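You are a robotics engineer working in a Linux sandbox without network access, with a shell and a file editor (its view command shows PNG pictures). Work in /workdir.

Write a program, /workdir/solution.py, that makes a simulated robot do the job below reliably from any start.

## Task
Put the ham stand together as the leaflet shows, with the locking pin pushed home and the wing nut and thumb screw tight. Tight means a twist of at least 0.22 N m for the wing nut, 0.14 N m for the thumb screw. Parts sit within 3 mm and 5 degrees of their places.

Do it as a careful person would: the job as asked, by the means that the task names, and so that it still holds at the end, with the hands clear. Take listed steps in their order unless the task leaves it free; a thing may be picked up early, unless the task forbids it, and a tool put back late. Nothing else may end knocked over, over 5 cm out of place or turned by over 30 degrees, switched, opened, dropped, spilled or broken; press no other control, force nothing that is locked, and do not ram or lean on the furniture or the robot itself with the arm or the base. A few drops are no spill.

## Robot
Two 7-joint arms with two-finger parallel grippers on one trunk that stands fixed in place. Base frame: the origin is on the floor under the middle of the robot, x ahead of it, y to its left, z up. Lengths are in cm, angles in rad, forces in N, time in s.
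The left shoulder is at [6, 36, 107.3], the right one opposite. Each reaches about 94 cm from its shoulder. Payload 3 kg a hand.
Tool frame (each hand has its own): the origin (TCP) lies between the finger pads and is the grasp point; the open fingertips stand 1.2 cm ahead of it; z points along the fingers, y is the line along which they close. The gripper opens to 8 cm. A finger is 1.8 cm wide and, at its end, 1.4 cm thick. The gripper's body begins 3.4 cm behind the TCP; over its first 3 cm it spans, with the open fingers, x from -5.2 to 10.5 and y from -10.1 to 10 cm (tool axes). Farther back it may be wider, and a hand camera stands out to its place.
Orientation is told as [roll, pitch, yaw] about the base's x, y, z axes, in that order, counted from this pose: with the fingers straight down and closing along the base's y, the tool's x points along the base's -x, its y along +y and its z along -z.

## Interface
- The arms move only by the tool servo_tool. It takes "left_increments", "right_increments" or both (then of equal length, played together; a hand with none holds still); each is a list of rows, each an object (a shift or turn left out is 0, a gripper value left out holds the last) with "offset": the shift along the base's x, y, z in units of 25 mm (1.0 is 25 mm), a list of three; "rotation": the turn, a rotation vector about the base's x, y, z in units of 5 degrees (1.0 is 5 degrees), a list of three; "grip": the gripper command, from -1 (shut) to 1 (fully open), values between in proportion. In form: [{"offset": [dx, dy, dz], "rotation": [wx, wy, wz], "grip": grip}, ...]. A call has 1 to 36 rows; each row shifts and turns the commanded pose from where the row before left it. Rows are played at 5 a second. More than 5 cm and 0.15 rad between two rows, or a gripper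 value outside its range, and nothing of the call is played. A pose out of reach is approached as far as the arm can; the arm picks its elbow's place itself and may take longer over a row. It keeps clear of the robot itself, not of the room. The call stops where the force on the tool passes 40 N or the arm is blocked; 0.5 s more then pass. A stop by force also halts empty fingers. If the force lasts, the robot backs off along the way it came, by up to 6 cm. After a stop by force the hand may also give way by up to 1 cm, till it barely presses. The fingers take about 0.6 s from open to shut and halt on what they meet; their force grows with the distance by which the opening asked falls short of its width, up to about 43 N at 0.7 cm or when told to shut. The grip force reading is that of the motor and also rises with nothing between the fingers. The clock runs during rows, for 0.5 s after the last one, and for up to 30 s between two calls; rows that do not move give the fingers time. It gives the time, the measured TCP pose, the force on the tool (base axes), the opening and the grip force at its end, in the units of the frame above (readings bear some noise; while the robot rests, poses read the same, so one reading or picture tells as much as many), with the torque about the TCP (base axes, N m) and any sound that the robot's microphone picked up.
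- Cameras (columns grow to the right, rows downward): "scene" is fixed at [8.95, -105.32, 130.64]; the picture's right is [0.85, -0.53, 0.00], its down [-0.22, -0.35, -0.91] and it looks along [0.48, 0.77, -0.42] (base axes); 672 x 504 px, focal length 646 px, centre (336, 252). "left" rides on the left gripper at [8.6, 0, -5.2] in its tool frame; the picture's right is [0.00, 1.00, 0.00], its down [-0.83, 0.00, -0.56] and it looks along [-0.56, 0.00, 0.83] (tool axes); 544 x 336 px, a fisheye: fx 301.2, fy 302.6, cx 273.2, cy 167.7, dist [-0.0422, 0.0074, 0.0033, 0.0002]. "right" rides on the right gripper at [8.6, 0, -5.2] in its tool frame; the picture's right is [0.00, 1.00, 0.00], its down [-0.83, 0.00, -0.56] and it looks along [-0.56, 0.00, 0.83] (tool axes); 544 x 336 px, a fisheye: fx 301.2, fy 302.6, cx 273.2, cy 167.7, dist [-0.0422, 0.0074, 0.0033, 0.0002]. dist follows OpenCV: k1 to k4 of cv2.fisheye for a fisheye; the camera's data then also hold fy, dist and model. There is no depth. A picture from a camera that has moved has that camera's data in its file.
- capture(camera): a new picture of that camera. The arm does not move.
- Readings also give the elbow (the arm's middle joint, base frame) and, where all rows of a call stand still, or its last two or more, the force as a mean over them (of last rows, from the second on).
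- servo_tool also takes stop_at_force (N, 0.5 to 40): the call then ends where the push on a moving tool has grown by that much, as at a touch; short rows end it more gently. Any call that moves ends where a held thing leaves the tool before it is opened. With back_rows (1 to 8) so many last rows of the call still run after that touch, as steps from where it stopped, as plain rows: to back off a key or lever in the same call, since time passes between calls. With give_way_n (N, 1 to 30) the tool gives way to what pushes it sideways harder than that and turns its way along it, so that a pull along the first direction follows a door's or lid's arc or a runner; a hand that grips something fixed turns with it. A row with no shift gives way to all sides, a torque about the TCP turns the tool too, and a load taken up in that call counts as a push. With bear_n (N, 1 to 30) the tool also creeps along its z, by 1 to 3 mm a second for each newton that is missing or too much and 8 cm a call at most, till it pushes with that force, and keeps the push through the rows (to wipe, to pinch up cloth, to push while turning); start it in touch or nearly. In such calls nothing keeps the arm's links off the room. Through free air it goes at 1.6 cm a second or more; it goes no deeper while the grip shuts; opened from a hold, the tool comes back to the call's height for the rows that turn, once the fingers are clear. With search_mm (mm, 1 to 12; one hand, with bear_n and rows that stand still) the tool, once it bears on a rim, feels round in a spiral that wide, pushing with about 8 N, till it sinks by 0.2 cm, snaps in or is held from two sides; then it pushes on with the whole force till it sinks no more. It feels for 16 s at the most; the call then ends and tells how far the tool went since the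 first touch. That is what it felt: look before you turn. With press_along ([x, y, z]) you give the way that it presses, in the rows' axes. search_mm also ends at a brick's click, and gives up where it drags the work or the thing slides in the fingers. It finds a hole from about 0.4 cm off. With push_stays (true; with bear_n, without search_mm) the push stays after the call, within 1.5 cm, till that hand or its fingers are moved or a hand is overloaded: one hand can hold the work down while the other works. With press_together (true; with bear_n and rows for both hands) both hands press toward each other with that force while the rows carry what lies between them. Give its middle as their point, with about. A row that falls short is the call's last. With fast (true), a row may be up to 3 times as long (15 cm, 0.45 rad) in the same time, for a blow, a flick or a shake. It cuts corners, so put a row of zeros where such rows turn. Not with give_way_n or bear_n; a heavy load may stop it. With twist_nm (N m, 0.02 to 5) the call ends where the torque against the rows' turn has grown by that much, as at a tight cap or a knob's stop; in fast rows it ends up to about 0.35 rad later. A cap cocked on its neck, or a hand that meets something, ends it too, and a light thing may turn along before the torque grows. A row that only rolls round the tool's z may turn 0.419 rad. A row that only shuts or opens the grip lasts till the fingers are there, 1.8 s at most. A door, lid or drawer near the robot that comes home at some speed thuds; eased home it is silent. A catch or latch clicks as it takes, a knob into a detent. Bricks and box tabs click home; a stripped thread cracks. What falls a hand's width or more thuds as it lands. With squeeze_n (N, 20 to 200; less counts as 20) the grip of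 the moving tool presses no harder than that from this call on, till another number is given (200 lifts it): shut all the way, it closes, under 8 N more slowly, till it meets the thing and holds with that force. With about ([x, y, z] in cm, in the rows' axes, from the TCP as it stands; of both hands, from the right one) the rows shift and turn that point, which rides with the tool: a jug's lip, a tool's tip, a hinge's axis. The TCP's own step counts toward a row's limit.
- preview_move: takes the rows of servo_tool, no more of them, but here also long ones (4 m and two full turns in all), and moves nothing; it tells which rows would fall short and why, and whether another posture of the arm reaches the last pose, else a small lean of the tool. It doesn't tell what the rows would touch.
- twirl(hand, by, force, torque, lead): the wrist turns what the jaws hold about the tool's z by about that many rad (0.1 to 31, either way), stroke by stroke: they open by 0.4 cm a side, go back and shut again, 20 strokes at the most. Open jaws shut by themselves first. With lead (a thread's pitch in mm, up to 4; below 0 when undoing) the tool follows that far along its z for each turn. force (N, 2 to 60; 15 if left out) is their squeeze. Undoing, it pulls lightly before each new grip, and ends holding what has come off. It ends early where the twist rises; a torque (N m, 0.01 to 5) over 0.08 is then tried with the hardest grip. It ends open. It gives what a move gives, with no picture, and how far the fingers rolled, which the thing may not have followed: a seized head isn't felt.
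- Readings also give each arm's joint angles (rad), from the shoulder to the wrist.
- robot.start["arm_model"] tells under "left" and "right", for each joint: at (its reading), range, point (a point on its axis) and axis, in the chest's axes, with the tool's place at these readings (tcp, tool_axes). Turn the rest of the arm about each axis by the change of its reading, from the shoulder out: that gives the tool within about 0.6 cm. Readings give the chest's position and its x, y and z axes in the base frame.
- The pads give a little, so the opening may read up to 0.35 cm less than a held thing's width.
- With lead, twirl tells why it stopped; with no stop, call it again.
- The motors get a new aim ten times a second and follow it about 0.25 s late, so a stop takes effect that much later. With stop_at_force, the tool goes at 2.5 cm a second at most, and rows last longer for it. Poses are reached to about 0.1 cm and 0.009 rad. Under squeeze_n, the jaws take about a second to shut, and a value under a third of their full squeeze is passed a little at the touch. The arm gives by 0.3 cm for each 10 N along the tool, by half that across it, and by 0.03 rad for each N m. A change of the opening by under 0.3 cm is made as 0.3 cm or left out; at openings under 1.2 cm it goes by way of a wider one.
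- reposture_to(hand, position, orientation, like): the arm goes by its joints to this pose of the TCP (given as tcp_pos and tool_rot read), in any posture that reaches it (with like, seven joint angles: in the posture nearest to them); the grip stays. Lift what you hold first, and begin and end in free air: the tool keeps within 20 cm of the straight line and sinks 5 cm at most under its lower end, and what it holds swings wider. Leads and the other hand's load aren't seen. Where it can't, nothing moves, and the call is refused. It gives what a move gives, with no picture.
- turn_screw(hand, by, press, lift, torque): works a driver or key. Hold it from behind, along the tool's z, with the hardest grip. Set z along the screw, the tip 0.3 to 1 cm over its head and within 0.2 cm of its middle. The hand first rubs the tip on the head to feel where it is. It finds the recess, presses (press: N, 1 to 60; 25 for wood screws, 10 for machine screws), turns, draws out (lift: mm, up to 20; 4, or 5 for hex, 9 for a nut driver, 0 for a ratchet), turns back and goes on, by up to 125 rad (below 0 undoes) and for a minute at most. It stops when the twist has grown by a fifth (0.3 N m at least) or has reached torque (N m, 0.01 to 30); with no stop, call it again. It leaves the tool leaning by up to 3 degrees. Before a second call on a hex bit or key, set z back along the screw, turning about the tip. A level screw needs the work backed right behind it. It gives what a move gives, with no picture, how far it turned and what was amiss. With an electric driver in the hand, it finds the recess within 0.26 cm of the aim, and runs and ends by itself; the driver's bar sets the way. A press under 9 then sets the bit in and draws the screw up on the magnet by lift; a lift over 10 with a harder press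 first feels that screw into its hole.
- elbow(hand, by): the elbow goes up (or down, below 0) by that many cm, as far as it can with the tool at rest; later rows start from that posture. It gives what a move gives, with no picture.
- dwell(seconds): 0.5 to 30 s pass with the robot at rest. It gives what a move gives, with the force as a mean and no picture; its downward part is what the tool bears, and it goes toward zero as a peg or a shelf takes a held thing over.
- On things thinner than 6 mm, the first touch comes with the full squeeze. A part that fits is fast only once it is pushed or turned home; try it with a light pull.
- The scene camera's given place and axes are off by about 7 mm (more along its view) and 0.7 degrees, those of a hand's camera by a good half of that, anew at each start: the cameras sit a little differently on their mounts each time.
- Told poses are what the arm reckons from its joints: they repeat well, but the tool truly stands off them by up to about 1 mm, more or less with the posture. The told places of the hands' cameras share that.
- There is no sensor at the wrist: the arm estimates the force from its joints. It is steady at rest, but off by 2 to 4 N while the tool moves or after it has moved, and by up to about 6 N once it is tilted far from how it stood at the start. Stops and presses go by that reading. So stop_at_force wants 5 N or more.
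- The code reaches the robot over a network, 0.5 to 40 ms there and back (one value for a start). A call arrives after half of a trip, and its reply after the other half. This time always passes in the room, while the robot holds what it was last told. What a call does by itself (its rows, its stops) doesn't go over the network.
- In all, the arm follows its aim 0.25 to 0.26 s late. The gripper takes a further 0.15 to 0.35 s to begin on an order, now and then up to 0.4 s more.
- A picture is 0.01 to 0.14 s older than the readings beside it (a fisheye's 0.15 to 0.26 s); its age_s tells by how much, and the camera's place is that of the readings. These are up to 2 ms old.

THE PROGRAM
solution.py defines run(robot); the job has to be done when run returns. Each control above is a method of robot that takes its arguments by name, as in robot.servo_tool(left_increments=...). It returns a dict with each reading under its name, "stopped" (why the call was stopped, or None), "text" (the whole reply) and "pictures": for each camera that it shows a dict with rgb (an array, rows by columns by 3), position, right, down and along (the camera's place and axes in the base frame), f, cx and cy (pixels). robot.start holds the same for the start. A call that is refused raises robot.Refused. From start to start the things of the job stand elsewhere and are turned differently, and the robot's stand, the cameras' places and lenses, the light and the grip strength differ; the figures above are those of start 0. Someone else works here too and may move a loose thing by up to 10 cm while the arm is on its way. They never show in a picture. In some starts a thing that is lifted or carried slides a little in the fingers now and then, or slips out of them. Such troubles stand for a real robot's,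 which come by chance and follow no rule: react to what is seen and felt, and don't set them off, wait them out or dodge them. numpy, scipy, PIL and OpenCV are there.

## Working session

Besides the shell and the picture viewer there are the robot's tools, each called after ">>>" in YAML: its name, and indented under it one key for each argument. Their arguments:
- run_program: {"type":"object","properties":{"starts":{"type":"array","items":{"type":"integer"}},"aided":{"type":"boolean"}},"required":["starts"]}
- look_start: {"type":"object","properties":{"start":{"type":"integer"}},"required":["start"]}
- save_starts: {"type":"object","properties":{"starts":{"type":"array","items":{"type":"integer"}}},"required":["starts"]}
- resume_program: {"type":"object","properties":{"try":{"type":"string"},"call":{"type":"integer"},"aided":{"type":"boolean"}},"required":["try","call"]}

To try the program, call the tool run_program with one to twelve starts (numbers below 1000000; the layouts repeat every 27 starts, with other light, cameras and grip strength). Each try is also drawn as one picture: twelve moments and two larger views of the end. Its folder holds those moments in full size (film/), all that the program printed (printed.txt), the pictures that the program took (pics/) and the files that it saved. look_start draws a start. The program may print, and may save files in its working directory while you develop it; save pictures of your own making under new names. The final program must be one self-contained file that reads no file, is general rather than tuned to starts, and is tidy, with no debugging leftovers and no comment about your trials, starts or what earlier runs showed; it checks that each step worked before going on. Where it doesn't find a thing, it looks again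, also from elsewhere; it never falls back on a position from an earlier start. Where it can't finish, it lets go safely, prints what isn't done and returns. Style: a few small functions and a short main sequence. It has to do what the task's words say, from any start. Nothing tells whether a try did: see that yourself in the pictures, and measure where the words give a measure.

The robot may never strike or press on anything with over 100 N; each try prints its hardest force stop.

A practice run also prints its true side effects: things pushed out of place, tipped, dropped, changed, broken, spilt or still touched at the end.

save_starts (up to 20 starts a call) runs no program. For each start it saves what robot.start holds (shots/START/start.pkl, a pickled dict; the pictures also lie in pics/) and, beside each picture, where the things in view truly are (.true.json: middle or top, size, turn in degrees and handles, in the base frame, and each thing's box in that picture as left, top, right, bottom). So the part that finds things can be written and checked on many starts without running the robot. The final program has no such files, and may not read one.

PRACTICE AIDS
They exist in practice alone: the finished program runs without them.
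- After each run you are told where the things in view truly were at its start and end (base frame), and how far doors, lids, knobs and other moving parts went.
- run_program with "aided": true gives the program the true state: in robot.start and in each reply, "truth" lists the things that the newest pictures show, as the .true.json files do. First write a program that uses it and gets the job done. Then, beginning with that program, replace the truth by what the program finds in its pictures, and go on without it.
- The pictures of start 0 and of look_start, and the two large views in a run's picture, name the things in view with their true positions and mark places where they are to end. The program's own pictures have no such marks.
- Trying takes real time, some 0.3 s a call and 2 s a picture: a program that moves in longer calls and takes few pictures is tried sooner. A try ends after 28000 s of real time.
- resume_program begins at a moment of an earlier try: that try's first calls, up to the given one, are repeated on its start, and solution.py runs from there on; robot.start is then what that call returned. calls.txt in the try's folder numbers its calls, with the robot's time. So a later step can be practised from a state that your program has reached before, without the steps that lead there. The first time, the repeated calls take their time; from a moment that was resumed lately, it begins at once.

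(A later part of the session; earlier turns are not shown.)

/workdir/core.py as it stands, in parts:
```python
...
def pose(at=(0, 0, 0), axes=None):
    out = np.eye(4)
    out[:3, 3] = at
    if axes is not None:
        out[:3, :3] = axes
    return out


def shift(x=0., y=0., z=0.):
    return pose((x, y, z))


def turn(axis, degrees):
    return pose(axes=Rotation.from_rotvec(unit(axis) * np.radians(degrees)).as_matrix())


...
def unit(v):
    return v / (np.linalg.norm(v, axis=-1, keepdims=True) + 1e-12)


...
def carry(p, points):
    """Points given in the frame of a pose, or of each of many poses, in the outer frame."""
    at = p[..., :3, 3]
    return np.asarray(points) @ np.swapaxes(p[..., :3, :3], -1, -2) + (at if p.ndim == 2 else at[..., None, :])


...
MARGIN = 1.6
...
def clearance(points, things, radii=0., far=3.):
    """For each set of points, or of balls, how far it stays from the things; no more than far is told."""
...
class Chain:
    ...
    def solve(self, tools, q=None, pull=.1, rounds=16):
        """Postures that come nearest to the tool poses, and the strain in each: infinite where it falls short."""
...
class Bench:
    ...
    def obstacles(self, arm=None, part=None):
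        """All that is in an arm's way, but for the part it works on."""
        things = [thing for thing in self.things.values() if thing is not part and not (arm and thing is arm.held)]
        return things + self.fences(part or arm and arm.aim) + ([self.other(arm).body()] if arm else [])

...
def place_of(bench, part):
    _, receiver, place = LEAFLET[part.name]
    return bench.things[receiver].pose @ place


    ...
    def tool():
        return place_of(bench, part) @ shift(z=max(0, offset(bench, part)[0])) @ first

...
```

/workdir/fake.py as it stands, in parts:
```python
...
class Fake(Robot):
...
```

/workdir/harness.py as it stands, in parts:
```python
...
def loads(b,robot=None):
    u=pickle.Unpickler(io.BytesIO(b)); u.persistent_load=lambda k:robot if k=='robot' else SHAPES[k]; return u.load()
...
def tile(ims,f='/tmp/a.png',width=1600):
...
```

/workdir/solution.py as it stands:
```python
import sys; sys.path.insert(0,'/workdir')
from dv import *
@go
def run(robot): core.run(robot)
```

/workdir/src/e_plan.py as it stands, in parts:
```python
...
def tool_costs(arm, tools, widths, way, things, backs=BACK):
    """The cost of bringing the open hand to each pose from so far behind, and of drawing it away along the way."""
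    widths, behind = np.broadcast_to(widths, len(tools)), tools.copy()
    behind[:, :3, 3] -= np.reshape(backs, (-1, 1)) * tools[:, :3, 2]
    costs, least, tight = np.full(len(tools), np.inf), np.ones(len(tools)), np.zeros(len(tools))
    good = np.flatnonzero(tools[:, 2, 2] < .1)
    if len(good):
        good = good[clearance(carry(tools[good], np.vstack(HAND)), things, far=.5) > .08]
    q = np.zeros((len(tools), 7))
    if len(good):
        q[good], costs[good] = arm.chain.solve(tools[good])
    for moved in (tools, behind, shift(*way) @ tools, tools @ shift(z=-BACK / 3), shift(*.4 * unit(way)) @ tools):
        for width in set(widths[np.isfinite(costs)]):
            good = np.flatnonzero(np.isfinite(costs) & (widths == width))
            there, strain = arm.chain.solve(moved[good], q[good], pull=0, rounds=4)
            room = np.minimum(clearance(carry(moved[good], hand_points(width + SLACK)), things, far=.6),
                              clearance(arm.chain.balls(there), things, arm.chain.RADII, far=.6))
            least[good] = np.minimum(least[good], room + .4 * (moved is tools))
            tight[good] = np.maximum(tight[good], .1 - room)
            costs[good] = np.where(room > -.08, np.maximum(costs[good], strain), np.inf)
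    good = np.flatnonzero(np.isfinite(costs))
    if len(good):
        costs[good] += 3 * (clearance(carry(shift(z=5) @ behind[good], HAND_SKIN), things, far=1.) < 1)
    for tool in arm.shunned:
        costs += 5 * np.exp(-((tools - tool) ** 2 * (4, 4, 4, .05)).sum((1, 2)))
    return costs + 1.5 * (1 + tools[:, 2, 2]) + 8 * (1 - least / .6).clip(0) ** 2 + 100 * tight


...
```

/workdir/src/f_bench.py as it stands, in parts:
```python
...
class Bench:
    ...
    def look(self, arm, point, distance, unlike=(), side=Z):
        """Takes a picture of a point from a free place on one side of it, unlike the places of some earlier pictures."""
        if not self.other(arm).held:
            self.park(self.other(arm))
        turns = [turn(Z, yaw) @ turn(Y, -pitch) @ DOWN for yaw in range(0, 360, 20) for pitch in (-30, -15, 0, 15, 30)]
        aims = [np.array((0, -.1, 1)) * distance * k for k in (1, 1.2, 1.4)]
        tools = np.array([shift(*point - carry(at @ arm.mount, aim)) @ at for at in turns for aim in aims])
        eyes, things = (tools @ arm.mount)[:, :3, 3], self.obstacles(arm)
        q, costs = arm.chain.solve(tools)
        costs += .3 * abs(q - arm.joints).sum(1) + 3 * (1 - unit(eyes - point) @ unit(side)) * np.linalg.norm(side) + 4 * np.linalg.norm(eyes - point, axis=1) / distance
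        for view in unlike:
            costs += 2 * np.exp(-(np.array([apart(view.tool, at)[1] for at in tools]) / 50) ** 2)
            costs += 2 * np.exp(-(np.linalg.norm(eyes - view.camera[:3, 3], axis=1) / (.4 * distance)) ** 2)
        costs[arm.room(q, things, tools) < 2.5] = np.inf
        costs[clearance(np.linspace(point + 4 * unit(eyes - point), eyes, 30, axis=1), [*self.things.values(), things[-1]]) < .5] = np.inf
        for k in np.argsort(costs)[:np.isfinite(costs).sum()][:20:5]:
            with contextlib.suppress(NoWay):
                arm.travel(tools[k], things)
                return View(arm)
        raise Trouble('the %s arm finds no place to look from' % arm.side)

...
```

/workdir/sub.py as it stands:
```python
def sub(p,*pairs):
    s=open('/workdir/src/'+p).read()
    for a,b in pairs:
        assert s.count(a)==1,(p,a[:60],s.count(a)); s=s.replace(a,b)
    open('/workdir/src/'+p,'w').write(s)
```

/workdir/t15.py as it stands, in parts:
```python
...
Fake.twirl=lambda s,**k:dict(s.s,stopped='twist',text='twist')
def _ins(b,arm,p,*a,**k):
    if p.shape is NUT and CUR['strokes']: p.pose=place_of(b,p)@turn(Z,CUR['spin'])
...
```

```bash
cd /workdir && cat src/h_job.py; cat dv.py build.py
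```

```text
# ---------------------------------------------------------------- the steps

PITCH, THREAD = .125, .8                            # how far the threads lead in a turn, and the screw's in all
BINDING, NUT_TWIST, SCREW_TWIST = .36, .42, .3      # N m
ASTRIDE, WRING = 5.4, 32                            # the opening round the wing nut, and the degrees of a last stroke
# Degrees by which the jaws lag behind the nut's wings, their width then and a cost: on the tips, behind the wings, on the hub.
PURCHASES = [(0, 3.9, 0), (8, 3.9, .5), (40, 1.5, 1), (55, 1.5, 1), (80, 1.5, 20), (105, 1.5, 25)]
KEY = shift(-13.5, 0, 6.75)
FAR, NEAR = 76.5, -8.6
STUD = [Grasp(shift(-.6, 0, 21.35 + abs(tilt) / 110) @ turn(Z, yaw) @ turn(Y, tilt) @ DOWN, .62, 3.5, abs(tilt) / 10)
        for yaw in range(0, 360, 30) for tilt in (-15, 0, 15)]
LEANS = [turn(Z, yaw) @ turn(Y, tilt) @ turn(Z, roll) @ DOWN for yaw in range(45, 121, 15) for tilt in (30, 45, 60) for roll in (0, 180)]
PROPS = np.array([shift(-13.5, 3.2 - carry(lean, box(-.9, .9, -1.4, 1.4, 0, 1.25))[:, 1].min(), 6) @ lean for lean in LEANS])


def inspect(bench, arm, part, out=0., pushed=.05):
    """Checks by eye that a part is seated on its receiver, which may have been pushed so far; in doubt, from more sides."""
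    views, receiver, nut = [View(arm)], bench.things[LEAFLET[part.name][1]], part.shape is NUT
    loose = spread((.12, .12, .2), (1, 1, 6)) if nut else spread(.15, np.degrees(.1 / part.shape.radius))
    while True:
        found, start = [], part.pose
        for part.pose in start @ turns(24)[:12 if nut else 1]:
            found.append((bench.measure({part: loose, receiver: on_top(pushed, 4 * pushed)}, views)[0], part.pose))
        score, part.pose = max(found, key=lambda guess: guess[0])
        if score > (SURE if nut else SEEN) and seated(bench, part, out):
            return
        if len(views) == 3:
            raise Trouble('the %s is not in its place' % part.name)
        views.append(bench.look(arm, part.middle, 14 + part.shape.radius, views))


def target_of(bench, part):
    """The stop at which a part is let go: its place, but the washer falls the last bit down its stud."""
    kind, goal = part.shape, place_of(bench, part)
    return Stop(goal @ shift(z=.35 * (kind is WASHER)), goal[:3, 2] * (kind.stroke + 1.2), 0, 2 * ROUND if kind is NUT else None)


def offer(bench, part, hands=None):
    """Brings a part before its place; tells the arm and the place."""
    target = target_of(bench, part)
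    arm = fetch(bench, part, target, hands or bench.arms)
    return arm, hover(bench, arm, target, bench.things[LEAFLET[part.name][1]], part.shape.stroke)


def stand_in(bench, part):
    """Stands a part in or on the part that takes it."""
    if not seated(bench, part):
        arm, goal = offer(bench, part)
        lower(arm, goal, part.shape.stroke)
        part.pose = goal @ shift(z=(inv(goal) @ place_of(bench, part))[2, 3])
        withdraw(bench, arm, part)
        inspect(bench, arm, part)


def base_path(bench):
    """Poses by which the base slides to the table's near edge if it stands far off, or with its socket by the leaflet."""
    base = bench.things['base'].pose
    board = flat(bench.first[0], base[2, 3])
    backward = base[:3, 0] @ board[:3, 0] < 0
    step = gap(base, board @ shift(38.4 if backward else 40, NEAR) @ turn(Z, 180 * backward))
    far = np.linalg.norm((base @ KEY)[:2, 3] - bench.arms[1].chain.points[0, :2]) > FAR
    if 'upright' in bench.done or bench.slides > 1 or not (far or backward) or np.linalg.norm(step * (1, 1, 0, 0, 0, 20)) < 3.5:
        return []
    return [nudge(base, k * step) for k in np.linspace(0, 1, int(np.linalg.norm(step * (1, 1, 0, 0, 0, 20)) / .7) + 2)]


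def slide_base(bench, path):
    """Slides the base along a path with the right fingers as a key in its socket; the left camera sees how it follows."""
    base, (watcher, arm) = bench.things['base'], bench.arms
    swept = [Thing('base', BASE, at) for at in path[1:]]
    for part in [bench.things[name] for name in bench.to_do()]:
        if clearance(carry(part.pose, part.shape.skin)[None], swept)[0] < .5 and clearance(carry(part.pose, part.shape.skin)[None], [base])[0] > .3:
            move_aside(bench, part, lambda ghost: clearance(carry(ghost.pose, ghost.shape.skin)[None], swept)[0] > 2)
    hold = key = min((KEY @ turn(Z, yaw) @ DOWN for yaw in (90, -90)), key=lambda key: arm.chain.solve(path @ key)[1].max())
    bench.park(arm)
    bench.travel(watcher, bench.first[0] @ shift(-2, -14, 34) @ DOWN)
    arm.grip(2)
    bench.travel(arm, shift(z=4) @ base.pose @ key)
    bench.check(arm, base, on_top())
    arm.move(shift(z=2) @ base.pose @ key, step=.5)
    try:
        if arm.move(base.pose @ key, step=.3, stop_at_force=8):
            raise Trouble('the fingers do not go into the socket')
        for piece in np.array_split(np.array(path[1:] + path[-1:] * 8), len(path) // 8 + 2):
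            stopped = arm.follow(between([arm.tool, *piece @ hold], .7))
            views, found = [View(watcher)], []
            for lag in range(-20, 21, 8):
                base.pose = flat(arm.tool @ inv(KEY @ turn(Z, lag) @ inv(KEY) @ key), base.pose[2, 3])
                found.append((bench.measure({base: on_top(.7, 3)}, views)[0], base.pose))
            score, base.pose = max(found, key=lambda guess: guess[0])
            if stopped or score < SEEN:
                raise Trouble('the base does not slide')
            hold = flat(inv(base.pose) @ arm.tool @ DOWN, KEY[2, 3]) @ DOWN
        arm.move(base.pose @ key, step=.3)
        bench.slides += 1
    finally:
        arm.move(shift(z=4) @ arm.tool, step=.7)


def cornered(bench, part):
    """Whether a small part lies so close before the board that the jaws can hardly take it, and the board can still give way."""
    board = bench.things['board'].pose
    x, y, _ = carry(inv(board), part.middle)
    if part.shape.radius > 3 or abs(x) > 21 or y > -12.5 or (inv(bench.first[0]) @ board)[1, 3] > 1:
        return False
    level(part)
    return all(visit(arm, part.shape, Stop(part.pose, LIFT), part.shape.grasps, bench.obstacles(None, part))[0].min() > 7 for arm in bench.arms)


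def shove_board(bench):
    """Pushes the board back a little with both open fingers on its front edge."""
    board = bench.things['board'].pose
    tools = np.array([board @ shift(x, -14, 1.65) @ turn(Z, yaw) @ DOWN for x in range(-4, 4) for yaw in (90, -90)])
    costs = [tool_costs(arm, tools, 8 - SLACK, LIFT, bench.obstacles()) + abs(carry(inv(board), tools[:, :3, 3])[:, 0] + 1) for arm in bench.arms]
    side, best = np.unravel_index(np.argmin(costs), np.shape(costs))
    arm, tool = bench.arms[side], tools[best]
    bench.park(bench.other(arm))
    arm.grip(8)
    bench.travel(arm, shift(*LIFT) @ tool)
    if not arm.move(tool, step=.5, stop_at_force=8):
        arm.move(shift(*2.8 * board[:3, 1]) @ tool, step=.1, stop_at_force=20)
    arm.move(shift(*LIFT - .3 * board[:3, 1]) @ arm.tool, step=.7)


def push_home(bench, arm, pin):
    """Pushes the held pin along its hole, ever harder; where it meets the rim, it tries again a little aside."""
    base, place = bench.things['base'], like_place(bench, pin)
    for aside in (Z / 4, -Z / 4, X / 4, -X / 4, Z / 2, 0 * Z):
        for force in (10, 16, 22, 28):
            before = np.inf
            while -.6 < offset(bench, pin)[0] < before - .4:
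                before = offset(bench, pin)[0]
                arm.bear(-place_of(bench, pin)[:3, 2], force, rows=6)
        if offset(bench, pin)[0] < 4.5:
            return
        arm.settle(base.pose @ shift(*aside) @ place @ shift(z=PIN.stroke + .6) @ inv(arm.hold))
    arm.move(base.pose @ place @ shift(z=PIN.stroke + 1.5) @ inv(arm.hold), step=.3)
    raise Trouble('the pin does not go in')


def brace(bench, arm, keep_out):
    """Holds the stand against the pin's push: down by the upright's stud, or else with shut fingers behind the socket.

    Tells whether the hand presses down.
    """
    upright, things = bench.things['upright'], bench.obstacles(arm) + [keep_out]
    costs, _ = visit(arm, UPRIGHT, Stop(upright.pose, LIFT), STUD, things)
    if costs.min() < 30:
        seize(bench, arm, upright, STUD[costs.argmin()])
        arm.bear(-Z, 20, rows=10, push_stays=True)
        return True
    tools = bench.things['base'].pose @ PROPS
    costs = tool_costs(arm, shift(*.3 * upright.pose[:3, 1]) @ tools, -SLACK, LIFT / 2, things)
    if np.isinf(costs.min()):
        raise Trouble('the %s hand has no room to hold the stand' % arm.side)
    arm.grip(0)
    bench.travel(arm, tools[costs.argmin()] @ shift(z=-BACK))
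    arm.move(tools[costs.argmin()], step=.3, stop_at_force=7)
    return False


def lock(bench, pin):
    """Pushes the pin home with the hand on the socket's side while the other one holds the stand down."""
    if seated(bench, pin):
        return
    arm, helper = bench.arms[::1 if bench.things['base'].pose[1, 0] < 0 else -1]
    if seated(bench, pin, PIN.stroke - 1):
        level(pin)
        leg = plan([arm], PIN, Stop(pin.pose, Z / 10), Stop(place_of(bench, pin), Z / 10), [], bench.obstacles(None, pin), [arm])
        if not leg.arm:
            raise Trouble('there is no way to grasp the pin')
        take(bench, leg, pin)
    else:
        _, goal = offer(bench, pin, [arm])
        arm.move(goal @ shift(z=PIN.stroke - .3) @ inv(arm.hold), step=.2, stop_at_force=6)
    pressing = brace(bench, helper, arm.body(bench.things['base'].pose @ like_place(bench, pin) @ inv(arm.hold)))
    push_home(bench, arm, pin)
    withdraw(bench, arm, pin)
    if pressing:
        helper.bear(-Z, 2, rows=4)
    withdraw(bench, helper, bench.things['upright'])
    inspect(bench, helper, pin, pushed=.25)


def turning_room(bench, part, reach, counts):
    """The arm that can best turn a part from above, its tool's pose on the seat as a stroke begins, and the stroke in degrees."""
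    tools, options = np.array([shift(z=reach) @ turn(Z, -yaw) @ DOWN for yaw in range(0, 360, 10)]), []
    for arm in bench.arms:
        costs = tool_costs(arm, place_of(bench, part) @ tools, part.shape.grasps[0].width + .7, Z * part.shape.stroke, bench.obstacles(None, part))
        for first, count in itertools.product(range(len(tools)), counts):
            options.append((np.roll(costs, -first)[:count + 1].max() + 25 / count, arm, tools[first], 10 * count))
    cost, *best = min(options, key=lambda option: option[0])
    if np.isinf(cost):
        raise Trouble('no hand has room to turn the ' + part.name)
    return best


def straddle(bench, arm, part, first, width):
    """Brings the open jaws round a part that stands on its thread."""
    def tool():
        return place_of(bench, part) @ shift(z=max(0, offset(bench, part)[0])) @ first

    receiver = bench.things[LEAFLET[part.name][1]]
    bench.park(bench.other(arm))
    arm.grip(width)
    bench.travel(arm, tool() @ shift(z=-3))
    bench.check(arm, receiver, in_place(receiver))
    bench.approach(arm, tool(), step=.7)
    return tool


def wring(arm, torque):
    """Shuts the jaws and turns on in small steps; tells whether the twist has got up to a torque."""
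    idle, twists = arm.twist(4), [0]
    arm.grip(0, squeeze_n=200)
    while len(twists) * 4 <= WRING and min(twists[-2:]) < torque:
        if arm.play([row_for(np.eye(4), turn(Z, -4))])['stopped']:
            break
        twists.append(arm.twist(2) - idle)
    return min(twists[-2:]) >= torque


def run_down(bench, nut):
    """Turns the wing nut down its stud, stroke by stroke, till it binds or should have."""
    arm, first, arc = turning_room(bench, nut, 1.7, (4, 5, 6, 8, 10))
    tool, left, stopped = straddle(bench, arm, nut, first, ASTRIDE), offset(bench, nut)[0], None
    while left > -.2 and not stopped:
        stopped = arm.roll(arc, 20 if left > .3 else 7, [jaws(0)], squeeze_n=34, twist_nm=BINDING)
        turned = (heading(inv(tool()) @ arm.tool) + 30) % 360 - 30
        left -= PITCH * arc / 360
        nut.pose = place_of(bench, nut) @ shift(z=max(left, 0))
        arm.roll(-turned, 22, [jaws(ASTRIDE)], [row_for(arm.tool @ turn(Z, -turned), tool())])
    withdraw(bench, arm, nut)
    inspect(bench, arm, nut, NUT.stroke - .2)


def tighten(bench, nut):
    """Takes the wing nut where the jaws have the best purchase on it, leaning away from the collar if need be, and wrings it."""
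    place, things = place_of(bench, nut), bench.obstacles(None, nut)
    spin, options = heading(inv(place) @ nut.pose), []
    for arm, (lag, width, cost) in itertools.product(bench.arms, PURCHASES):
        tools = np.array([shift(z=2) @ turn(Y, -away) @ turn(X, aside) @ turn(Z, spin + side + lag) @ DOWN
                          for away in (0, 12, 24) for aside in (-24, -12, 0, 12, 24) for side in (90, -90)])
        costs = np.max([tool_costs(arm, place @ turn(Z, -yaw) @ tools, wide - SLACK, Z / 10, things)
                        for yaw, wide in ((0, ASTRIDE), (0, width), (WRING, width), (WRING, ASTRIDE))], 0)
        options += zip(costs + cost + 6 * np.arccos(-tools[:, 2, 2].clip(-1, 1)), itertools.repeat(arm), tools)
    cost, arm, first = min(options, key=lambda option: option[0])
    if np.isinf(cost):
        raise Trouble('no hand has room to tighten the wing nut')
    straddle(bench, arm, nut, first, ASTRIDE)
    tight = wring(arm, NUT_TWIST)
    withdraw(bench, arm, nut)
    inspect(bench, arm, nut, 0 if tight else NUT.stroke - .2)
    return tight


def spin_on(bench, nut):
    """Sets the wing nut on the stud and turns it down till it is tight."""
    if not seated(bench, nut, NUT.stroke - .2):
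        arm, goal = offer(bench, nut)
        arm.settle(goal @ shift(z=NUT.stroke + .2) @ inv(arm.hold))
        arm.bear(-Z, 5, rows=10)
        withdraw(bench, arm, nut)
        inspect(bench, arm, nut, NUT.stroke - .2)
    run_down(bench, nut)
    if not any(tighten(bench, nut) for _ in range(4)):
        raise Trouble('the wing nut does not get tight')


def drive_in(bench, screw):
    """Stands the thumb screw in the collar's boss and turns it down till it is tight."""
    def twirl():
        stopped = arm.note(arm.robot.twirl(hand=arm.side, by=31, force=20, torque=SCREW_TWIST, lead=10 * PITCH))['stopped']
        arm.roll(min(0, arm.wrist_room()[1] - WRING - 10), 20)
        return stopped

    if not seated(bench, screw, THREAD + .3):
        arm, goal = offer(bench, screw)
        lower(arm, goal @ shift(z=THREAD), SCREW.stroke - THREAD)
        withdraw(bench, arm, screw)
        inspect(bench, arm, screw, THREAD + .3)
    arm, first, _ = turning_room(bench, screw, 3.6, (20,))
    straddle(bench, arm, screw, first @ turn(Z, 100), 4.2)
    if not any(twirl() and wring(arm, SCREW_TWIST) for _ in range(8)):
        raise Trouble('the thumb screw does not get tight')
    screw.pose = place_of(bench, screw)
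    withdraw(bench, arm, screw)
    inspect(bench, arm, screw)


STEPS = {PIN: lock, NUT: spin_on, SCREW: drive_in}


# ---------------------------------------------------------------- the job

ATTEMPTS = 7


def shed(bench, arm):
    """Puts what a hand holds back where it was, or else down at a free stop, or else just down."""
    part, grasp = arm.held, arm.leg.grasp._replace(tool=inv(arm.hold))
    arm.leg = arm.leg._replace(grasp=grasp)
    stops = (stop for stop in [arm.leg.source] + stops_for(bench, part)
             if visit(arm, part.shape, stop, [grasp], bench.obstacles(arm))[0][0] < np.inf)
    for stop in itertools.islice(stops, 3):
        with contextlib.suppress(Trouble):
            put_down(bench, arm, stop)
        if not arm.held:
            return
    with contextlib.suppress(NoWay):
        bench.travel(arm, shift(*LIFT) @ arm.leg.source.pose @ inv(arm.hold))
    arm.move(shift(z=TABLE - carry(part.pose, part.shape.corners)[:, 2].min()) @ arm.tool, step=.3, stop_at_force=6)


def let_go(bench):
    """After trouble: frees the hands and draws them back."""
    for arm in sorted(bench.arms, key=lambda arm: bool(arm.held)):
        with contextlib.suppress(Trouble, arm.robot.Refused):
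            if arm.held and not seated(bench, arm.held, max(0, arm.held.shape.stroke - 1)):
                shed(bench, arm)
        arm.held = None
        if arm.tool[2, 3] < TABLE + 34:
            arm.grip(opening(arm.tool, arm.width, bench.known.values()))
            arm.move(arm.tool @ shift(z=-3.5), step=.7, stop_at_force=15)


def install(bench, name):
    STEPS.get(LEAFLET[name][0], stand_in)(bench, bench.things[name])
    bench.done.append(name)
    for arm in bench.arms:
        arm.shunned.clear()


def work(bench, doubted):
    """Looks at everything and does what is left; tells whether nothing was."""
    take_stock(bench, doubted)
    left, path = bench.to_do(), base_path(bench)
    if path:
        return slide_base(bench, path)
    for name in left:
        if cornered(bench, bench.things[name]):
            return shove_board(bench)
        install(bench, name)
    return not left


def run(robot):
    bench, rounds, doubted = Bench(robot), collections.Counter(), None
    while rounds[len(bench.done)] < ATTEMPTS:
        rounds[len(bench.done)] += 1
        try:
            if work(bench, doubted):
                break
            doubted = None
        except (Trouble, robot.Refused) as trouble:
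            print('Trouble:', trouble)
            doubted = next(iter(bench.to_do()), None)
            let_go(bench)
    for arm in bench.arms:
        with contextlib.suppress(Trouble, KeyError):
            bench.park(arm)
    print('Not done: ' + ', '.join(bench.to_do()) if bench.to_do() else 'The ham stand is together.')
"dev only: runs core.run with a trace file, snapshots and a picture log"
from harness import *
import harness,builtins
TR=open('trace.txt','w',buffering=1); T0=time.time()
def tr(*a):
    r=CUR.get('robot'); builtins.print('%4d %4.0f %4.0f'%(r.n,r.last.get('clock',0),time.time()-T0) if r else '',*a,file=TR)
harness.print=tr
def both(*a): tr(*a); builtins.print(CUR['robot'].n,*a)
core.print=both
def wrap(o,name,pre=None,post=None):
    f=getattr(o,name)
    def g(*a,**k):
        x=pre(*a,**k) if pre else None
        r=f(*a,**k)
        if post: post(r,x,*a,**k)
        return r
    setattr(o,name,g)
def terr(t):
    c=[np.array(x['centre']) for x in CUR['robot'].last.get('truth') or [] if NAMES.get(x['name']) and NAMES[x['name']] in t.name]
    return str(min((t.middle-x for x in c),key=np.linalg.norm).round(1)) if c else ''
def fmt(g): return '%s %s'%(g[:3].round(2),np.degrees(g[3:]).round(1))
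def postm(r,x,bench,loose,views,*a):
    if sys._getframe(2).f_code.co_name not in('guesses','confirm') and not(sys._getframe(2).f_code.co_name in('inspect','slide_base') and (any(t.shape is NUT for t in loose) or len(loose)==1) and r[0]<.42):
        for t,sc,b in zip(loose,r,x): tr('    fit@%s v%d %s %.2f d%s e%s'%(sys._getframe(2).f_code.co_name,len(LOG)-1,t.name,sc,fmt(gap(b@shift(*t.shape.middle),t.pose@shift(*t.shape.middle))),terr(t)))
wrap(Bench,'measure',lambda b,loose,*a,**k:[t.pose for t in loose],postm)
wrap(Bench,'__init__',lambda b,r:CUR.update(bench=b))
def prepick(bench,leg,part): tr('  pick',part.name,leg.arm.side,'cost %.1f w%.2f'%(leg.cost,leg.grasp.width),'at',leg.grasp.tool[:3,3].round(2),'z',leg.grasp.tool[:3,2].round(2),'to',leg.target.pose[:3,3].round())
wrap(core,'pick',prepick,lambda r,x,b,leg,p:tr('   held',leg.arm.width,'tilt %.0f'%np.degrees(np.arccos(-leg.arm.tool[2,2].clip(-1,1)))))
wrap(core,'lower',None,lambda r,x,arm,goal,over:tr('   lowered',fmt(gap(goal,arm.held.pose))))
def postbear(r,x,arm,*a,**k): tr('   bear',arm.side,a[1],k.get('search_mm',''),fmt(gap(x,arm.tool)),[r[s+'_contact_force'] for s in('left','right') if s+'_contact_force' in r and (s==arm.side or CUR.get('tag')=='pin')],np.round(offset(CUR['bench'],arm.held),2) if arm.held else '')
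wrap(Arm,'bear',lambda arm,*a,**k:arm.tool,postbear)
wrap(Arm,'twist',None,lambda r,x,arm,n:n>1 and tr('   twist',n,round(r,2),arm.width,tyaw(CUR['tag'][:4])))
def tyaw(w): return [(t['yaw'],t['centre'][2]) for t in CUR['robot'].last.get('truth') or [] if w in t['name']]
wrap(Arm,'roll',lambda arm,*a,**k:arm.tool,lambda r,x,arm,deg,*a,**k:deg>0 and tr('   stroke %.0f of %d w%.2f'%(apart(x,arm.tool)[1],deg,arm.width),CUR['robot'].last[arm.side+'_contact_force'],CUR['robot'].last[arm.side+'_wrist_torque'][2],tyaw('wing')))
wrap(core,'wring',lambda arm,t:tr('   wring',arm.side,'tilt %.0f heading %.0f'%(np.degrees(np.arccos(-arm.tool[2,2].clip(-1,1))),heading(arm.tool)+90),tyaw(CUR['tag'][:4])),lambda r,x,arm,t:tr('   wrung',r,tyaw(CUR['tag'][:4])))
wrap(Arm,'grip',None,lambda r,x,arm,w,**k:w==0 and tr('   shut',arm.side,arm.width,CUR['robot'].last[arm.side+'_finger_force'],CUR['robot'].last[arm.side+'_contact_force']))
wrap(core,'inspect',None,lambda r,x,b,arm,p,*a,**k:tr('   inspected',np.round(offset(b,p),2)))
wrap(core,'take_stock',lambda *a:tr('stock',a[1:]),lambda r,x,b,*a:snap(CUR['robot'],b,'stock'))
wrap(core,'scrutinize',None,lambda r,x,b,p,*a:tr('   close',p.name,round(r[0],2),r[1][:3,3].round(1)))
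wrap(core,'calibrate',None,lambda r,x,b,v:tr('   cal',r.round(2),' '.join(t.name[:3]+terr(t) for t in b.things.values())))
wrap(core,'let_go',lambda b:(tr('   at',' '.join('%s:%d'%(f.name,f.lineno) for f in traceback.extract_tb(sys.exc_info()[2]) if f.name!='g')),snap(CUR['robot'],b,'trouble')))
def preinstall(b,name): CUR.update(tag=name); tr('INSTALL',name)
def postinstall(r,x,b,name): snap(CUR['robot'],b,name)
wrap(core,'install',preinstall,postinstall)
def restore(robot,run,n):
    "the stock of an earlier try of the same start"
    b=unsnap(robot,run,n); robot.n=0; CUR['bench']=b; b.known=dict(b.things)
    for a in b.arms: a.note(robot.start)
    return b
def go(f):
    def run(robot):
        CUR['robot']=robot=Robot(robot); CUR['tag']='none'
        try: f(robot)
        except Exception: both(traceback.format_exc()[-900:])
        finally: pickle.dump(LOG,open('log.pkl','wb')); both('clock %.0f real %.0f'%(robot.last.get('clock',0),time.time()-T0))
    return run
import sys,glob
files=sorted(glob.glob('/workdir/src/*.py'))
src=''.join(open(f).read() for f in files)
open('/workdir/core.py','w').write(src)
if 'final' in sys.argv: open('/workdir/solution.py','w').write(src)
```

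```bash
cd /workdir && sed -i 's/^def _ins(b,arm,p,\*a,\*\*k):/def _ins(r,b,arm,p,*a,**k):/' t15.py && export OMP_NUM_THREADS=1 && (timeout 560 python t15.py all 2 10 23 > /tmp/o1.txt 2>&1 & timeout 560 python t15.py all 3 6 > /tmp/o2.txt 2>&1; wait); cat /tmp/o1.txt /tmp/o2.txt
```

```text
2 72s  SLIDE fir:r15 sec:l30 spi:l1 dis:l1 upr:l15 pin:r30H30 col:l30 was:r0 win:SHOVEr25(12)l22Tr50Wr12 thu:r0Tr200Wr0
10 54s  fir:l45(10) sec:l30(8)r0 spi:r15 dis:l30 upr:l14 pin:l31H0 col:l15 was:r0 win:l15Tr80Wl17 thu:r19(17)r9Tr200Wr0
23 44s  fir:l15r0 sec:l45(8)r0 spi:r15 dis:l15r0 upr:l7(14)r0 pin:l30H0 col:l15 was:r0 win:l15Tr80Wr0 thu:r15Tr200Wr0
3 67s  fir:r30(8) sec:r30(7)r0 spi:r1 dis:r0 upr:l44 pin:l30FAIL(the right arm finds no place to look fro@lock/offer/hover/align/look) pin:l30(10)FAIL(the right arm finds no place to look fro@lock/offer/hover/align/look) col:r15 was:r0 win:SHOVEr15(12)r7Tr80Wr33 thu:r1Tr200Wr0
6 77s  fir:r30(9) sec:l0r15 spi:r1 dis:r15 upr:l31l15(8)l30 pin:l30(8)H0 col:l30 was:r0 win:l13l22Tr80Wr0 thu:r0Tr200Wr0
```

```bash
cd /workdir && cat harness.py smoke.py tv.py v1.py
```

```text
"dev only: logging, snapshots and truth seeds"
import sys,os,pickle,io,time,traceback,glob
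sys.path.insert(0,'/workdir')
import core
from core import *
from lay import NAMES,SH,truepose,layout
np.set_printoptions(precision=3,suppress=True,linewidth=200)
SHAPES={k:v for k,v in vars(core).items() if isinstance(v,Solid)}
class Robot:
    def __init__(s,r): s.r=r; s.start=r.start; s.Refused=r.Refused; s.n=0; s.truth={}; s.texts=[]; s.up(r.start)
    def up(s,r):
        for t in r.get('truth',[]) or []: s.truth[t['name'],round(t['centre'][1]/4) if 'block' in t['name'] else 0]=t
        s.last={**s.__dict__.get("last",{}),**r}
    def __getattr__(s,k):
        f=getattr(s.r,k)
        def g(**kw):
            r=f(**kw); s.n+=1; s.up(r)
            ex=[l for l in r['text'].split('\n') if l.strip() and 'joints allow' not in l and not l.startswith(('left_','right_','chest','clock','head','stops so far'))]
            ex=[l.replace("the commanded pose now lies on the row's line, as far along as the tool got","").replace("the force on the tool changed by as much as was asked","force") for l in ex]
            if ex and k not in('capture','preview_move'): print('   [%d %s] %s'%(s.n,k,' | '.join(ex)[:400]))
            return r
        return g
def dumps(o):
    f=io.BytesIO(); p=pickle.Pickler(f); ids={id(v):k for k,v in SHAPES.items()}
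    p.persistent_id=lambda x:'robot' if isinstance(x,Robot) else ids.get(id(x)); p.dump(o); return f.getvalue()
def loads(b,robot=None):
    u=pickle.Unpickler(io.BytesIO(b)); u.persistent_load=lambda k:robot if k=='robot' else SHAPES[k]; return u.load()
LOG=[]; CUR={}
_init=View.__init__
def init(s,arm):
    _init(s,arm); b=CUR.get('bench')
    LOG.append(dict(n=arm.robot.n,side=arm.side,lens=s.lens,tool=s.tool,width=arm.width,mount=arm.mount,held=arm.held and arm.held.name,tag=CUR.get('tag'),things={k:t.pose for k,t in b.things.items()} if b else {},truth=list(arm.robot.truth.values())))
    s.log=LOG[-1]
View.__init__=init
_fit=core.fit
def fit2(loose,views,others,*a,**kw):
    r=_fit(loose,views,others,*a,**kw)
    for v in views:
        if hasattr(v,'log'): v.log.setdefault('fits',{}).update({t.name:(t.pose,float(x)) for t,x in zip(loose,r)}); v.log['mount']=v.arm.mount
    return r
core.fit=fit2
def snap(robot,o,tag=''):
    open('snap%d.pkl'%robot.n,'wb').write(dumps(o)); print('== snap',robot.n,tag)
def unsnap(robot,run,n):
    robot.n=n; return loads(open(sorted(glob.glob('/workdir/runs/%s*/snap%d.pkl'%(run,n)),key=len)[0],'rb').read(),robot)
def main(go):
    def run(robot):
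        t=time.time()
        try: go(Robot(robot))
        except Exception: print(traceback.format_exc()[-900:])
        finally: pickle.dump(LOG,open('log.pkl','wb')); print('real %.0fs'%(time.time()-t))
    return run
def seed(bench,s):
    bench.things=layout(s%27)
    for t in bench.things.values():
        if getattr(t.shape,'fold',1)==ROUND and abs(t.pose[2,2])<.95:
            z=t.pose[:3,2]; y=unit(np.cross(Z,z)); t.pose[:3,:3]=np.c_[np.cross(y,z),y,z]
def whichstart(): return int(os.getcwd().split('start')[-1].split('_')[0])
class Offline(View):
    def __init__(s,l,arm=None):
        s.lens,s.tool,s.error,s.log=l['lens'],l['tool'],np.zeros(6),l
        s.arm=arm or type('A',(),dict(mount=l['mount'],side=l['side']))()
        s.blinds=[Thing('finger',FINGER_SOLID,s.tool@f) for f in fingers(l['width'])]
        s.image=cv2.GaussianBlur(255*(s.lens['rgb'].astype(np.float32)/255)**1.5,(0,0),.7); s.size=np.array(s.image.shape[1::-1]); s.discount([])
def things_of(l,fitted=True):
    T={k:Thing(k,SH[k],p) for k,p in l['things'].items()}
    if fitted:
        for k,(p,_) in l.get('fits',{}).items():
            if k in SH: T[k]=Thing(k,SH[k],p)
    return T
def picture(v,things,others=(),size=520,crop=None,gamma=.7,pad=15,label='',dots=True):
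    from PIL import Image,ImageDraw
    uv=[v.outline(t,others)[1] for t in things]; lo,hi=np.zeros(2,int),v.size
    if crop is not None:
        c=np.vstack([v.pixels(carry(t.pose,t.shape.corners)) if isinstance(t,Thing) else v.pixels(np.array(t)) for t in crop]); lo=np.clip(c.min(0)-pad,0,v.size-20).astype(int); hi=np.clip(c.max(0)+pad,lo+20,v.size).astype(int)
    k=size/max(hi-lo); a=(255*(v.lens['rgb'][lo[1]:hi[1],lo[0]:hi[0]]/255.)**gamma).astype(np.uint8)
    im=Image.fromarray(a).resize((int((hi[0]-lo[0])*k),int((hi[1]-lo[1])*k)),Image.BICUBIC); d=ImageDraw.Draw(im)
    if dots:
      for u,col in zip(uv,itertools.cycle([(0,255,0),(255,0,255),(0,255,255),(255,255,0)])):
        for x,y in (u-lo+.5)*k: d.rectangle([x-.5,y-.5,x+.5,y+.5],fill=col)
    d.text((2,2),label,fill=(255,0,0)); return im
def tile(ims,f='/tmp/a.png',width=1600):
    from PIL import Image
    x=y=h=0; pos=[]
    for im in ims:
        if x+im.width>width: x=0;y+=h+2;h=0
        pos.append((x,y)); x+=im.width+2; h=max(h,im.height)
    W=Image.new('RGB',(width,y+h))
    for im,p in zip(ims,pos): W.paste(im,p)
    W.save(f)
def getlog(run): return pickle.load(open(sorted(glob.glob('/workdir/runs/%s*/log.pkl'%run),key=len)[0],'rb'))
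"offline smoke test of solution.py through the dv wrapper: smoke.py START"
import sys,os; sys.path.insert(0,'/workdir')
s=int(sys.argv[1]); os.makedirs('/tmp/w_start%d'%s,exist_ok=True); os.chdir('/tmp/w_start%d'%s)
from fake import *
import warnings; warnings.simplefilter('ignore')
core.rough_fit=lambda*a:0
_s=core.seize
def seize(b,arm,p,g): arm.robot.r.want=g.width; _s(b,arm,p,g)
core.seize=seize
_f=Fake.servo_tool
def servo(s,**k):
    if k.get('bear_n') and 'bench' in CUR:
        for a in CUR['bench'].arms:
            if a.held and a.side+'_increments' in k and a.held.name in('pin','wing nut','thumb screw'):
                d=offset(CUR['bench'],a.held)[0]-dict(p=0,w=.9,t=.8)[a.held.name[0]]
                for _ in range(4): _f(s,**{a.side+'_increments':[dict(offset=list(np.array(k['press_along'])*d/10))]})
    return _f(s,**k)
Fake.servo_tool=servo
import dv
Arm.twist=lambda a,n:float(n==2)
core.take_stock=lambda b,*a:b.things or (seed(b,s%27),b.fences())
exec(open('/workdir/solution.py').read()); run(Fake(s%27))
"tv.py RUN from to [all]: compact trace"
import sys,glob,re
f=glob.glob('/workdir/runs/%s/trace.txt'%sys.argv[1])[0]; a,b=int(sys.argv[2]),int(sys.argv[3])
for l in open(f):
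    m=re.match(r'\s*(\d+)\s+(\d+)\s+(\d+) (.*)',l)
    if not m or not a<=int(m[1])<=b or 'snap' in l or 'stocked' in l: continue
    t=re.sub(r'stops so far: \d+, the hardest at \d+ N( \| )?','',m[4].strip()).strip()
    if t.endswith(('servo_tool]','dwell]')) or t.startswith(('held','lowered','stock','cal')) and len(sys.argv)<5 or re.search(r'hand\): force;',t): continue
    if t.startswith('fit@') and len(sys.argv)<5:
        sc=float(re.search(r' (\d\.\d\d) d',t)[1]); e=[abs(float(x)) for x in re.findall(r'-?\d+\.\d*',t.split(' e')[-1])] if ' e[' in t else []
        if sc>.33 and max(e+[0])<.25 or 'scrut' in t: continue
    if t.startswith('cal'): t=t.split(']')[0]
    t=re.sub(r'\s+',' ',t).replace('[ ','[').replace(' ]',']').replace('-0. ','0 ').replace('0. ','0 ').replace('-0.]','0]').replace('0.]','0]').replace('servo_tool','').replace('fit@','').replace('stopped in row','stop@').replace('the commanded pose is now the measured one','')
    print(m[1],t[:190])
from harness import *
L=getlog(sys.argv[1]); ims=[]; size=int(sys.argv[3]) if len(sys.argv)>3 else 530
for i in eval(sys.argv[2]):
    l=L[i]; v=Offline(l); T=things_of(l); f=[T[k] for k in l.get('fits',{}) if k in T]
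    crop=[t for t in f if t.name not in('base','board','upright')] if len(sys.argv)>4 else None
    ims.append(picture(v,f,T.values(),size,crop or None,pad=int(sys.argv[4]) if len(sys.argv)>4 else 0,label='%d n%d %s %s'%(i%len(L),l['n'],l['side'],l['tag'])))
tile(ims); print(len(L))
```

```bash
cd /workdir && cat fake.py; cat > /tmp/d3.py <<'E'
import sys; sys.path.insert(0,'/workdir')
from fake import *
robot=Fake(3)
bench,s=loads(open('/tmp/fail_3_pin.pkl','rb').read(),robot)
robot.s=s
for a in bench.arms: a.robot=robot
l,arm=bench.arms
print(l.tool.round(2),arm.tool.round(2),arm.joints,bench.things['base'].pose.round(2))
part=l.held; receiver=bench.things['base']; way=place_of(bench,part)[:3,2]
point=part.pose[:3,3]; distance=18; side=8*receiver.pose[:3,0]+4*unit(way)
turns_=[turn(Z, yaw) @ turn(Y, -pitch) @ DOWN for yaw in range(0, 360, 20) for pitch in (-30, -15, 0, 15, 30)]
aims = [np.array((0, -.1, 1)) * distance * k for k in (1, 1.2, 1.4)]
tools = np.array([shift(*point - carry(at @ arm.mount, aim)) @ at for at in turns_ for aim in aims])
eyes, things = (tools @ arm.mount)[:, :3, 3], bench.obstacles(arm)
q, costs = arm.chain.solve(tools)
print(np.isfinite(costs).sum())
room=arm.room(q,things,tools); print((np.isfinite(costs)&(room>=2.5)).sum())
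cl=clearance(np.linspace(point + 4 * unit(eyes - point), eyes, 30, axis=1), [*bench.things.values(), things[-1]])
ok=np.isfinite(costs)&(room>=2.5)&(cl>=.5); print(ok.sum(), (np.isfinite(costs)&(room>=1.5)&(cl>=.2)).sum())
for k in np.flatnonzero(ok): print(k,eyes[k]-point,costs[k],room[k])
E
OMP_NUM_THREADS=1 python /tmp/d3.py
```

```text
"dev only: kinematic stand-in for the robot; no pictures"
from harness import *
import harness
class Fake(Robot):
    class Refused(Exception): pass
    def __init__(s,k):
        s.start=pickle.load(open(f'/workdir/shots/{k}/start.pkl','rb')); s.s={a:b for a,b in s.start.items() if a not in('pictures','arm_model')}; s.n=0; s.truth={}; s.rows=0; s.last=s.s
        s.ch={h:Chain(s.start,h) for h in('left','right')}; s.want=0; s.worst=(9,None)
        for h,c in s.ch.items(): c.low,c.high=np.transpose(s.start['arm_model'][h]['range'])+[[.03],[-.03]]; c.low[3]=.5
    def dwell(s,**k): s.n+=1; return dict(s.s,stopped=None,text='')
    def capture(s,camera): s.n+=1; return dict(text='',pictures={camera:s.start['pictures'][camera]})
    def servo_tool(s,about=None,**k):
        s.n+=1
        for h,c in s.ch.items():
            rows=k.get(h+'_increments'); 
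            if not rows: continue
            assert len(rows)<=36
            T=read_pose(s.s,h); q=np.array(s.s[h+'_joint angles']); s.rows+=len(rows)
            for r in rows:
                st=np.r_[np.array(r.get('offset',(0,0,0)))*2.5,np.radians(r.get('rotation',(0,0,0)))*5]
                assert np.linalg.norm(st[:3])<5 and np.linalg.norm(st[3:])<.42
                T=nudge(T,st); q=c.solve(T[None],q,pull=0,rounds=3)[0][0]
                if 'grip' in r: s.s[h+'_grip_width']=max((r['grip']+1)*4,s.want-.08 if r['grip']<=-1 else 0)
            T=c.forward(q[None])[0][0]; s.s[h+'_tcp_pos']=list(T[:3,3]); s.s[h+'_tool_rot']=list(Rotation.from_matrix((T@turn(Y,180))[:3,:3]).as_euler('xyz')); s.s[h+'_joint angles']=list(q)
        return dict(s.s,stopped=None,text='')
core.fit=lambda loose,*a,**k:np.ones(len(loose))*.5
def fromsnap(run,n):
    k=int(glob.glob('/workdir/runs/%s*'%run)[0].split('start')[-1]); robot=Fake(k%27); bench=unsnap(robot,run,n)
    for a in bench.arms:
        h=a.side; robot.s.update({h+'_tcp_pos':list(a.tool[:3,3]),h+'_tool_rot':list(Rotation.from_matrix((a.tool@turn(Y,180))[:3,:3]).as_euler('xyz')),h+'_joint angles':list(a.joints),h+'_grip_width':a.width})
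    return robot,bench
Fake.twirl=lambda s,**k:dict(s.s,stopped='twist',text='twist')
[[ -0.87   0.     0.5   61.53]
 [  0.     1.    -0.   -14.13]
 [ -0.5   -0.    -0.87  85.56]
 [  0.     0.     0.     1.  ]] [[ -1.   0.  -0.  36.]
 [  0.   1.   0. -52.]
 [  0.   0.  -1. 116.]
 [  0.   0.   0.   1.]] [-0.785 -0.722  0.228  2.482  0.153  1.371 -0.644] [[ -0.     1.     0.    72.86]
 [ -1.    -0.     0.   -27.66]
 [  0.     0.     1.    80.01]
 [  0.     0.     0.     1.  ]]
225
0
0 6
```

```bash
cd /workdir && cat >> /tmp/d3.py <<'E'
g=np.flatnonzero(np.isfinite(costs))
print(np.sort(room[g])[::-1][:20])
for t in things:
    r=arm.room(q[g],[t],tools[g]); print(t.name,(r>=2.5).sum(),r.max().round(2))
print(arm.held, arm.width, l.joints)
E
OMP_NUM_THREADS=1 python /tmp/d3.py
```

```text
[[ -0.87   0.     0.5   61.53]
 [  0.     1.    -0.   -14.13]
 [ -0.5   -0.    -0.87  85.56]
 [  0.     0.     0.     1.  ]] [[ -1.   0.  -0.  36.]
 [  0.   1.   0. -52.]
 [  0.   0.  -1. 116.]
 [  0.   0.   0.   1.]] [-0.785 -0.722  0.228  2.482  0.153  1.371 -0.644] [[ -0.     1.     0.    72.86]
 [ -1.    -0.     0.   -27.66]
 [  0.     0.     1.    80.01]
 [  0.     0.     0.     1.  ]]
225
0
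0 6
[2.431 2.265 2.035 1.946 1.742 1.582 1.281 1.2   1.147 1.047 1.016 0.943 0.914 0.843 0.784 0.757 0.682 0.666 0.663 0.654]
base 225 3.0
spike 225 3.0
thumb screw 225 3.0
first block 225 3.0
wing nut 225 3.0
washer 225 3.0
pin 225 3.0
second block 225 3.0
board 225 3.0
collar 225 3.0
upright 39 3.0
dish 225 3.0
fence 225 3.0
fence 225 3.0
fence 225 3.0
fence 225 3.0
fence 225 3.0
left arm 70 3.0
None 8.0 [ 1.422  0.962 -0.751  1.65   0.401  0.403  0.673]
```

```bash
cd /workdir && cat > /tmp/p.py <<'E'
from sub import sub
sub('f_bench.py',
("""        aims = [np.array((0, -.1, 1)) * distance * k for k in (1, 1.2, 1.4)]
""","""        aims = np.array([(0, -.1, 1), (0, -.12, 1.2), (0, -.14, 1.4), (-.5, -.14, 1.4), (.5, -.14, 1.4)]) * distance
"""),
("""        costs += .3 * abs(q - arm.joints).sum(1) + 3 * (1 - unit(eyes - point) @ unit(side)) * np.linalg.norm(side) + 4 * np.linalg.norm(eyes - point, axis=1) / distance
""","""        costs += .3 * abs(q - arm.joints).sum(1) + 3 * (np.linalg.norm(side) - unit(eyes - point) @ side)
        costs += np.tile(np.linalg.norm(aims, axis=1) + abs(aims[:, 0]), len(turns)) * 4 / distance
"""),
("""        costs[arm.room(q, things, tools) < 2.5] = np.inf
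""","""        good = np.flatnonzero(np.isfinite(costs))
        room = arm.room(q[good], things, tools[good]) if len(good) else good
        costs[good] += np.where(room > MARGIN, 10 * (2.5 - room).clip(0), np.inf)
"""))
E
PYTHONPATH=. python /tmp/p.py && python build.py && export OMP_NUM_THREADS=1 && (NOISE=1 timeout 560 python t15.py all 3 18 > /tmp/o1.txt 2>&1 & NOISE=2 timeout 560 python t15.py all 3 14 > /tmp/o2.txt 2>&1; wait); cat /tmp/o1.txt /tmp/o2.txt; python smoke.py 0 | tail -3
```

```text
3 60s  fir:r30(8) sec:r30(7)r0 spi:r1 dis:r0 upr:l44 pin:l30H0 col:r15 was:r0 win:SHOVEr15(12)r7Tr80Wr33 thu:r1Tr200Wr0
18 70s  fir:r0 sec:r30(7)r30 spi:r0 dis:r1 upr:l15 pin:l30(9)H0 col:r0 was:r0 win:SHOVEr11(11)l7Tr80Wr0 thu:r15Tr200Wr0
3 59s  fir:r31(7) sec:r30(7)r0 spi:r0 dis:r0 upr:l45 pin:l30H0 col:r15 was:r0 win:SHOVEr15(12)r7Tr80Wr0 thu:r1Tr200Wr0
14 61s  fir:r15 sec:r30(7) spi:r1 dis:r0 upr:l15 pin:l30H0 col:r15 was:r0 win:r3(8)r22Tr80Wr24 thu:SHOVEr38Tr200Wr0
435 The ham stand is together.
435 clock 0 real 48
```

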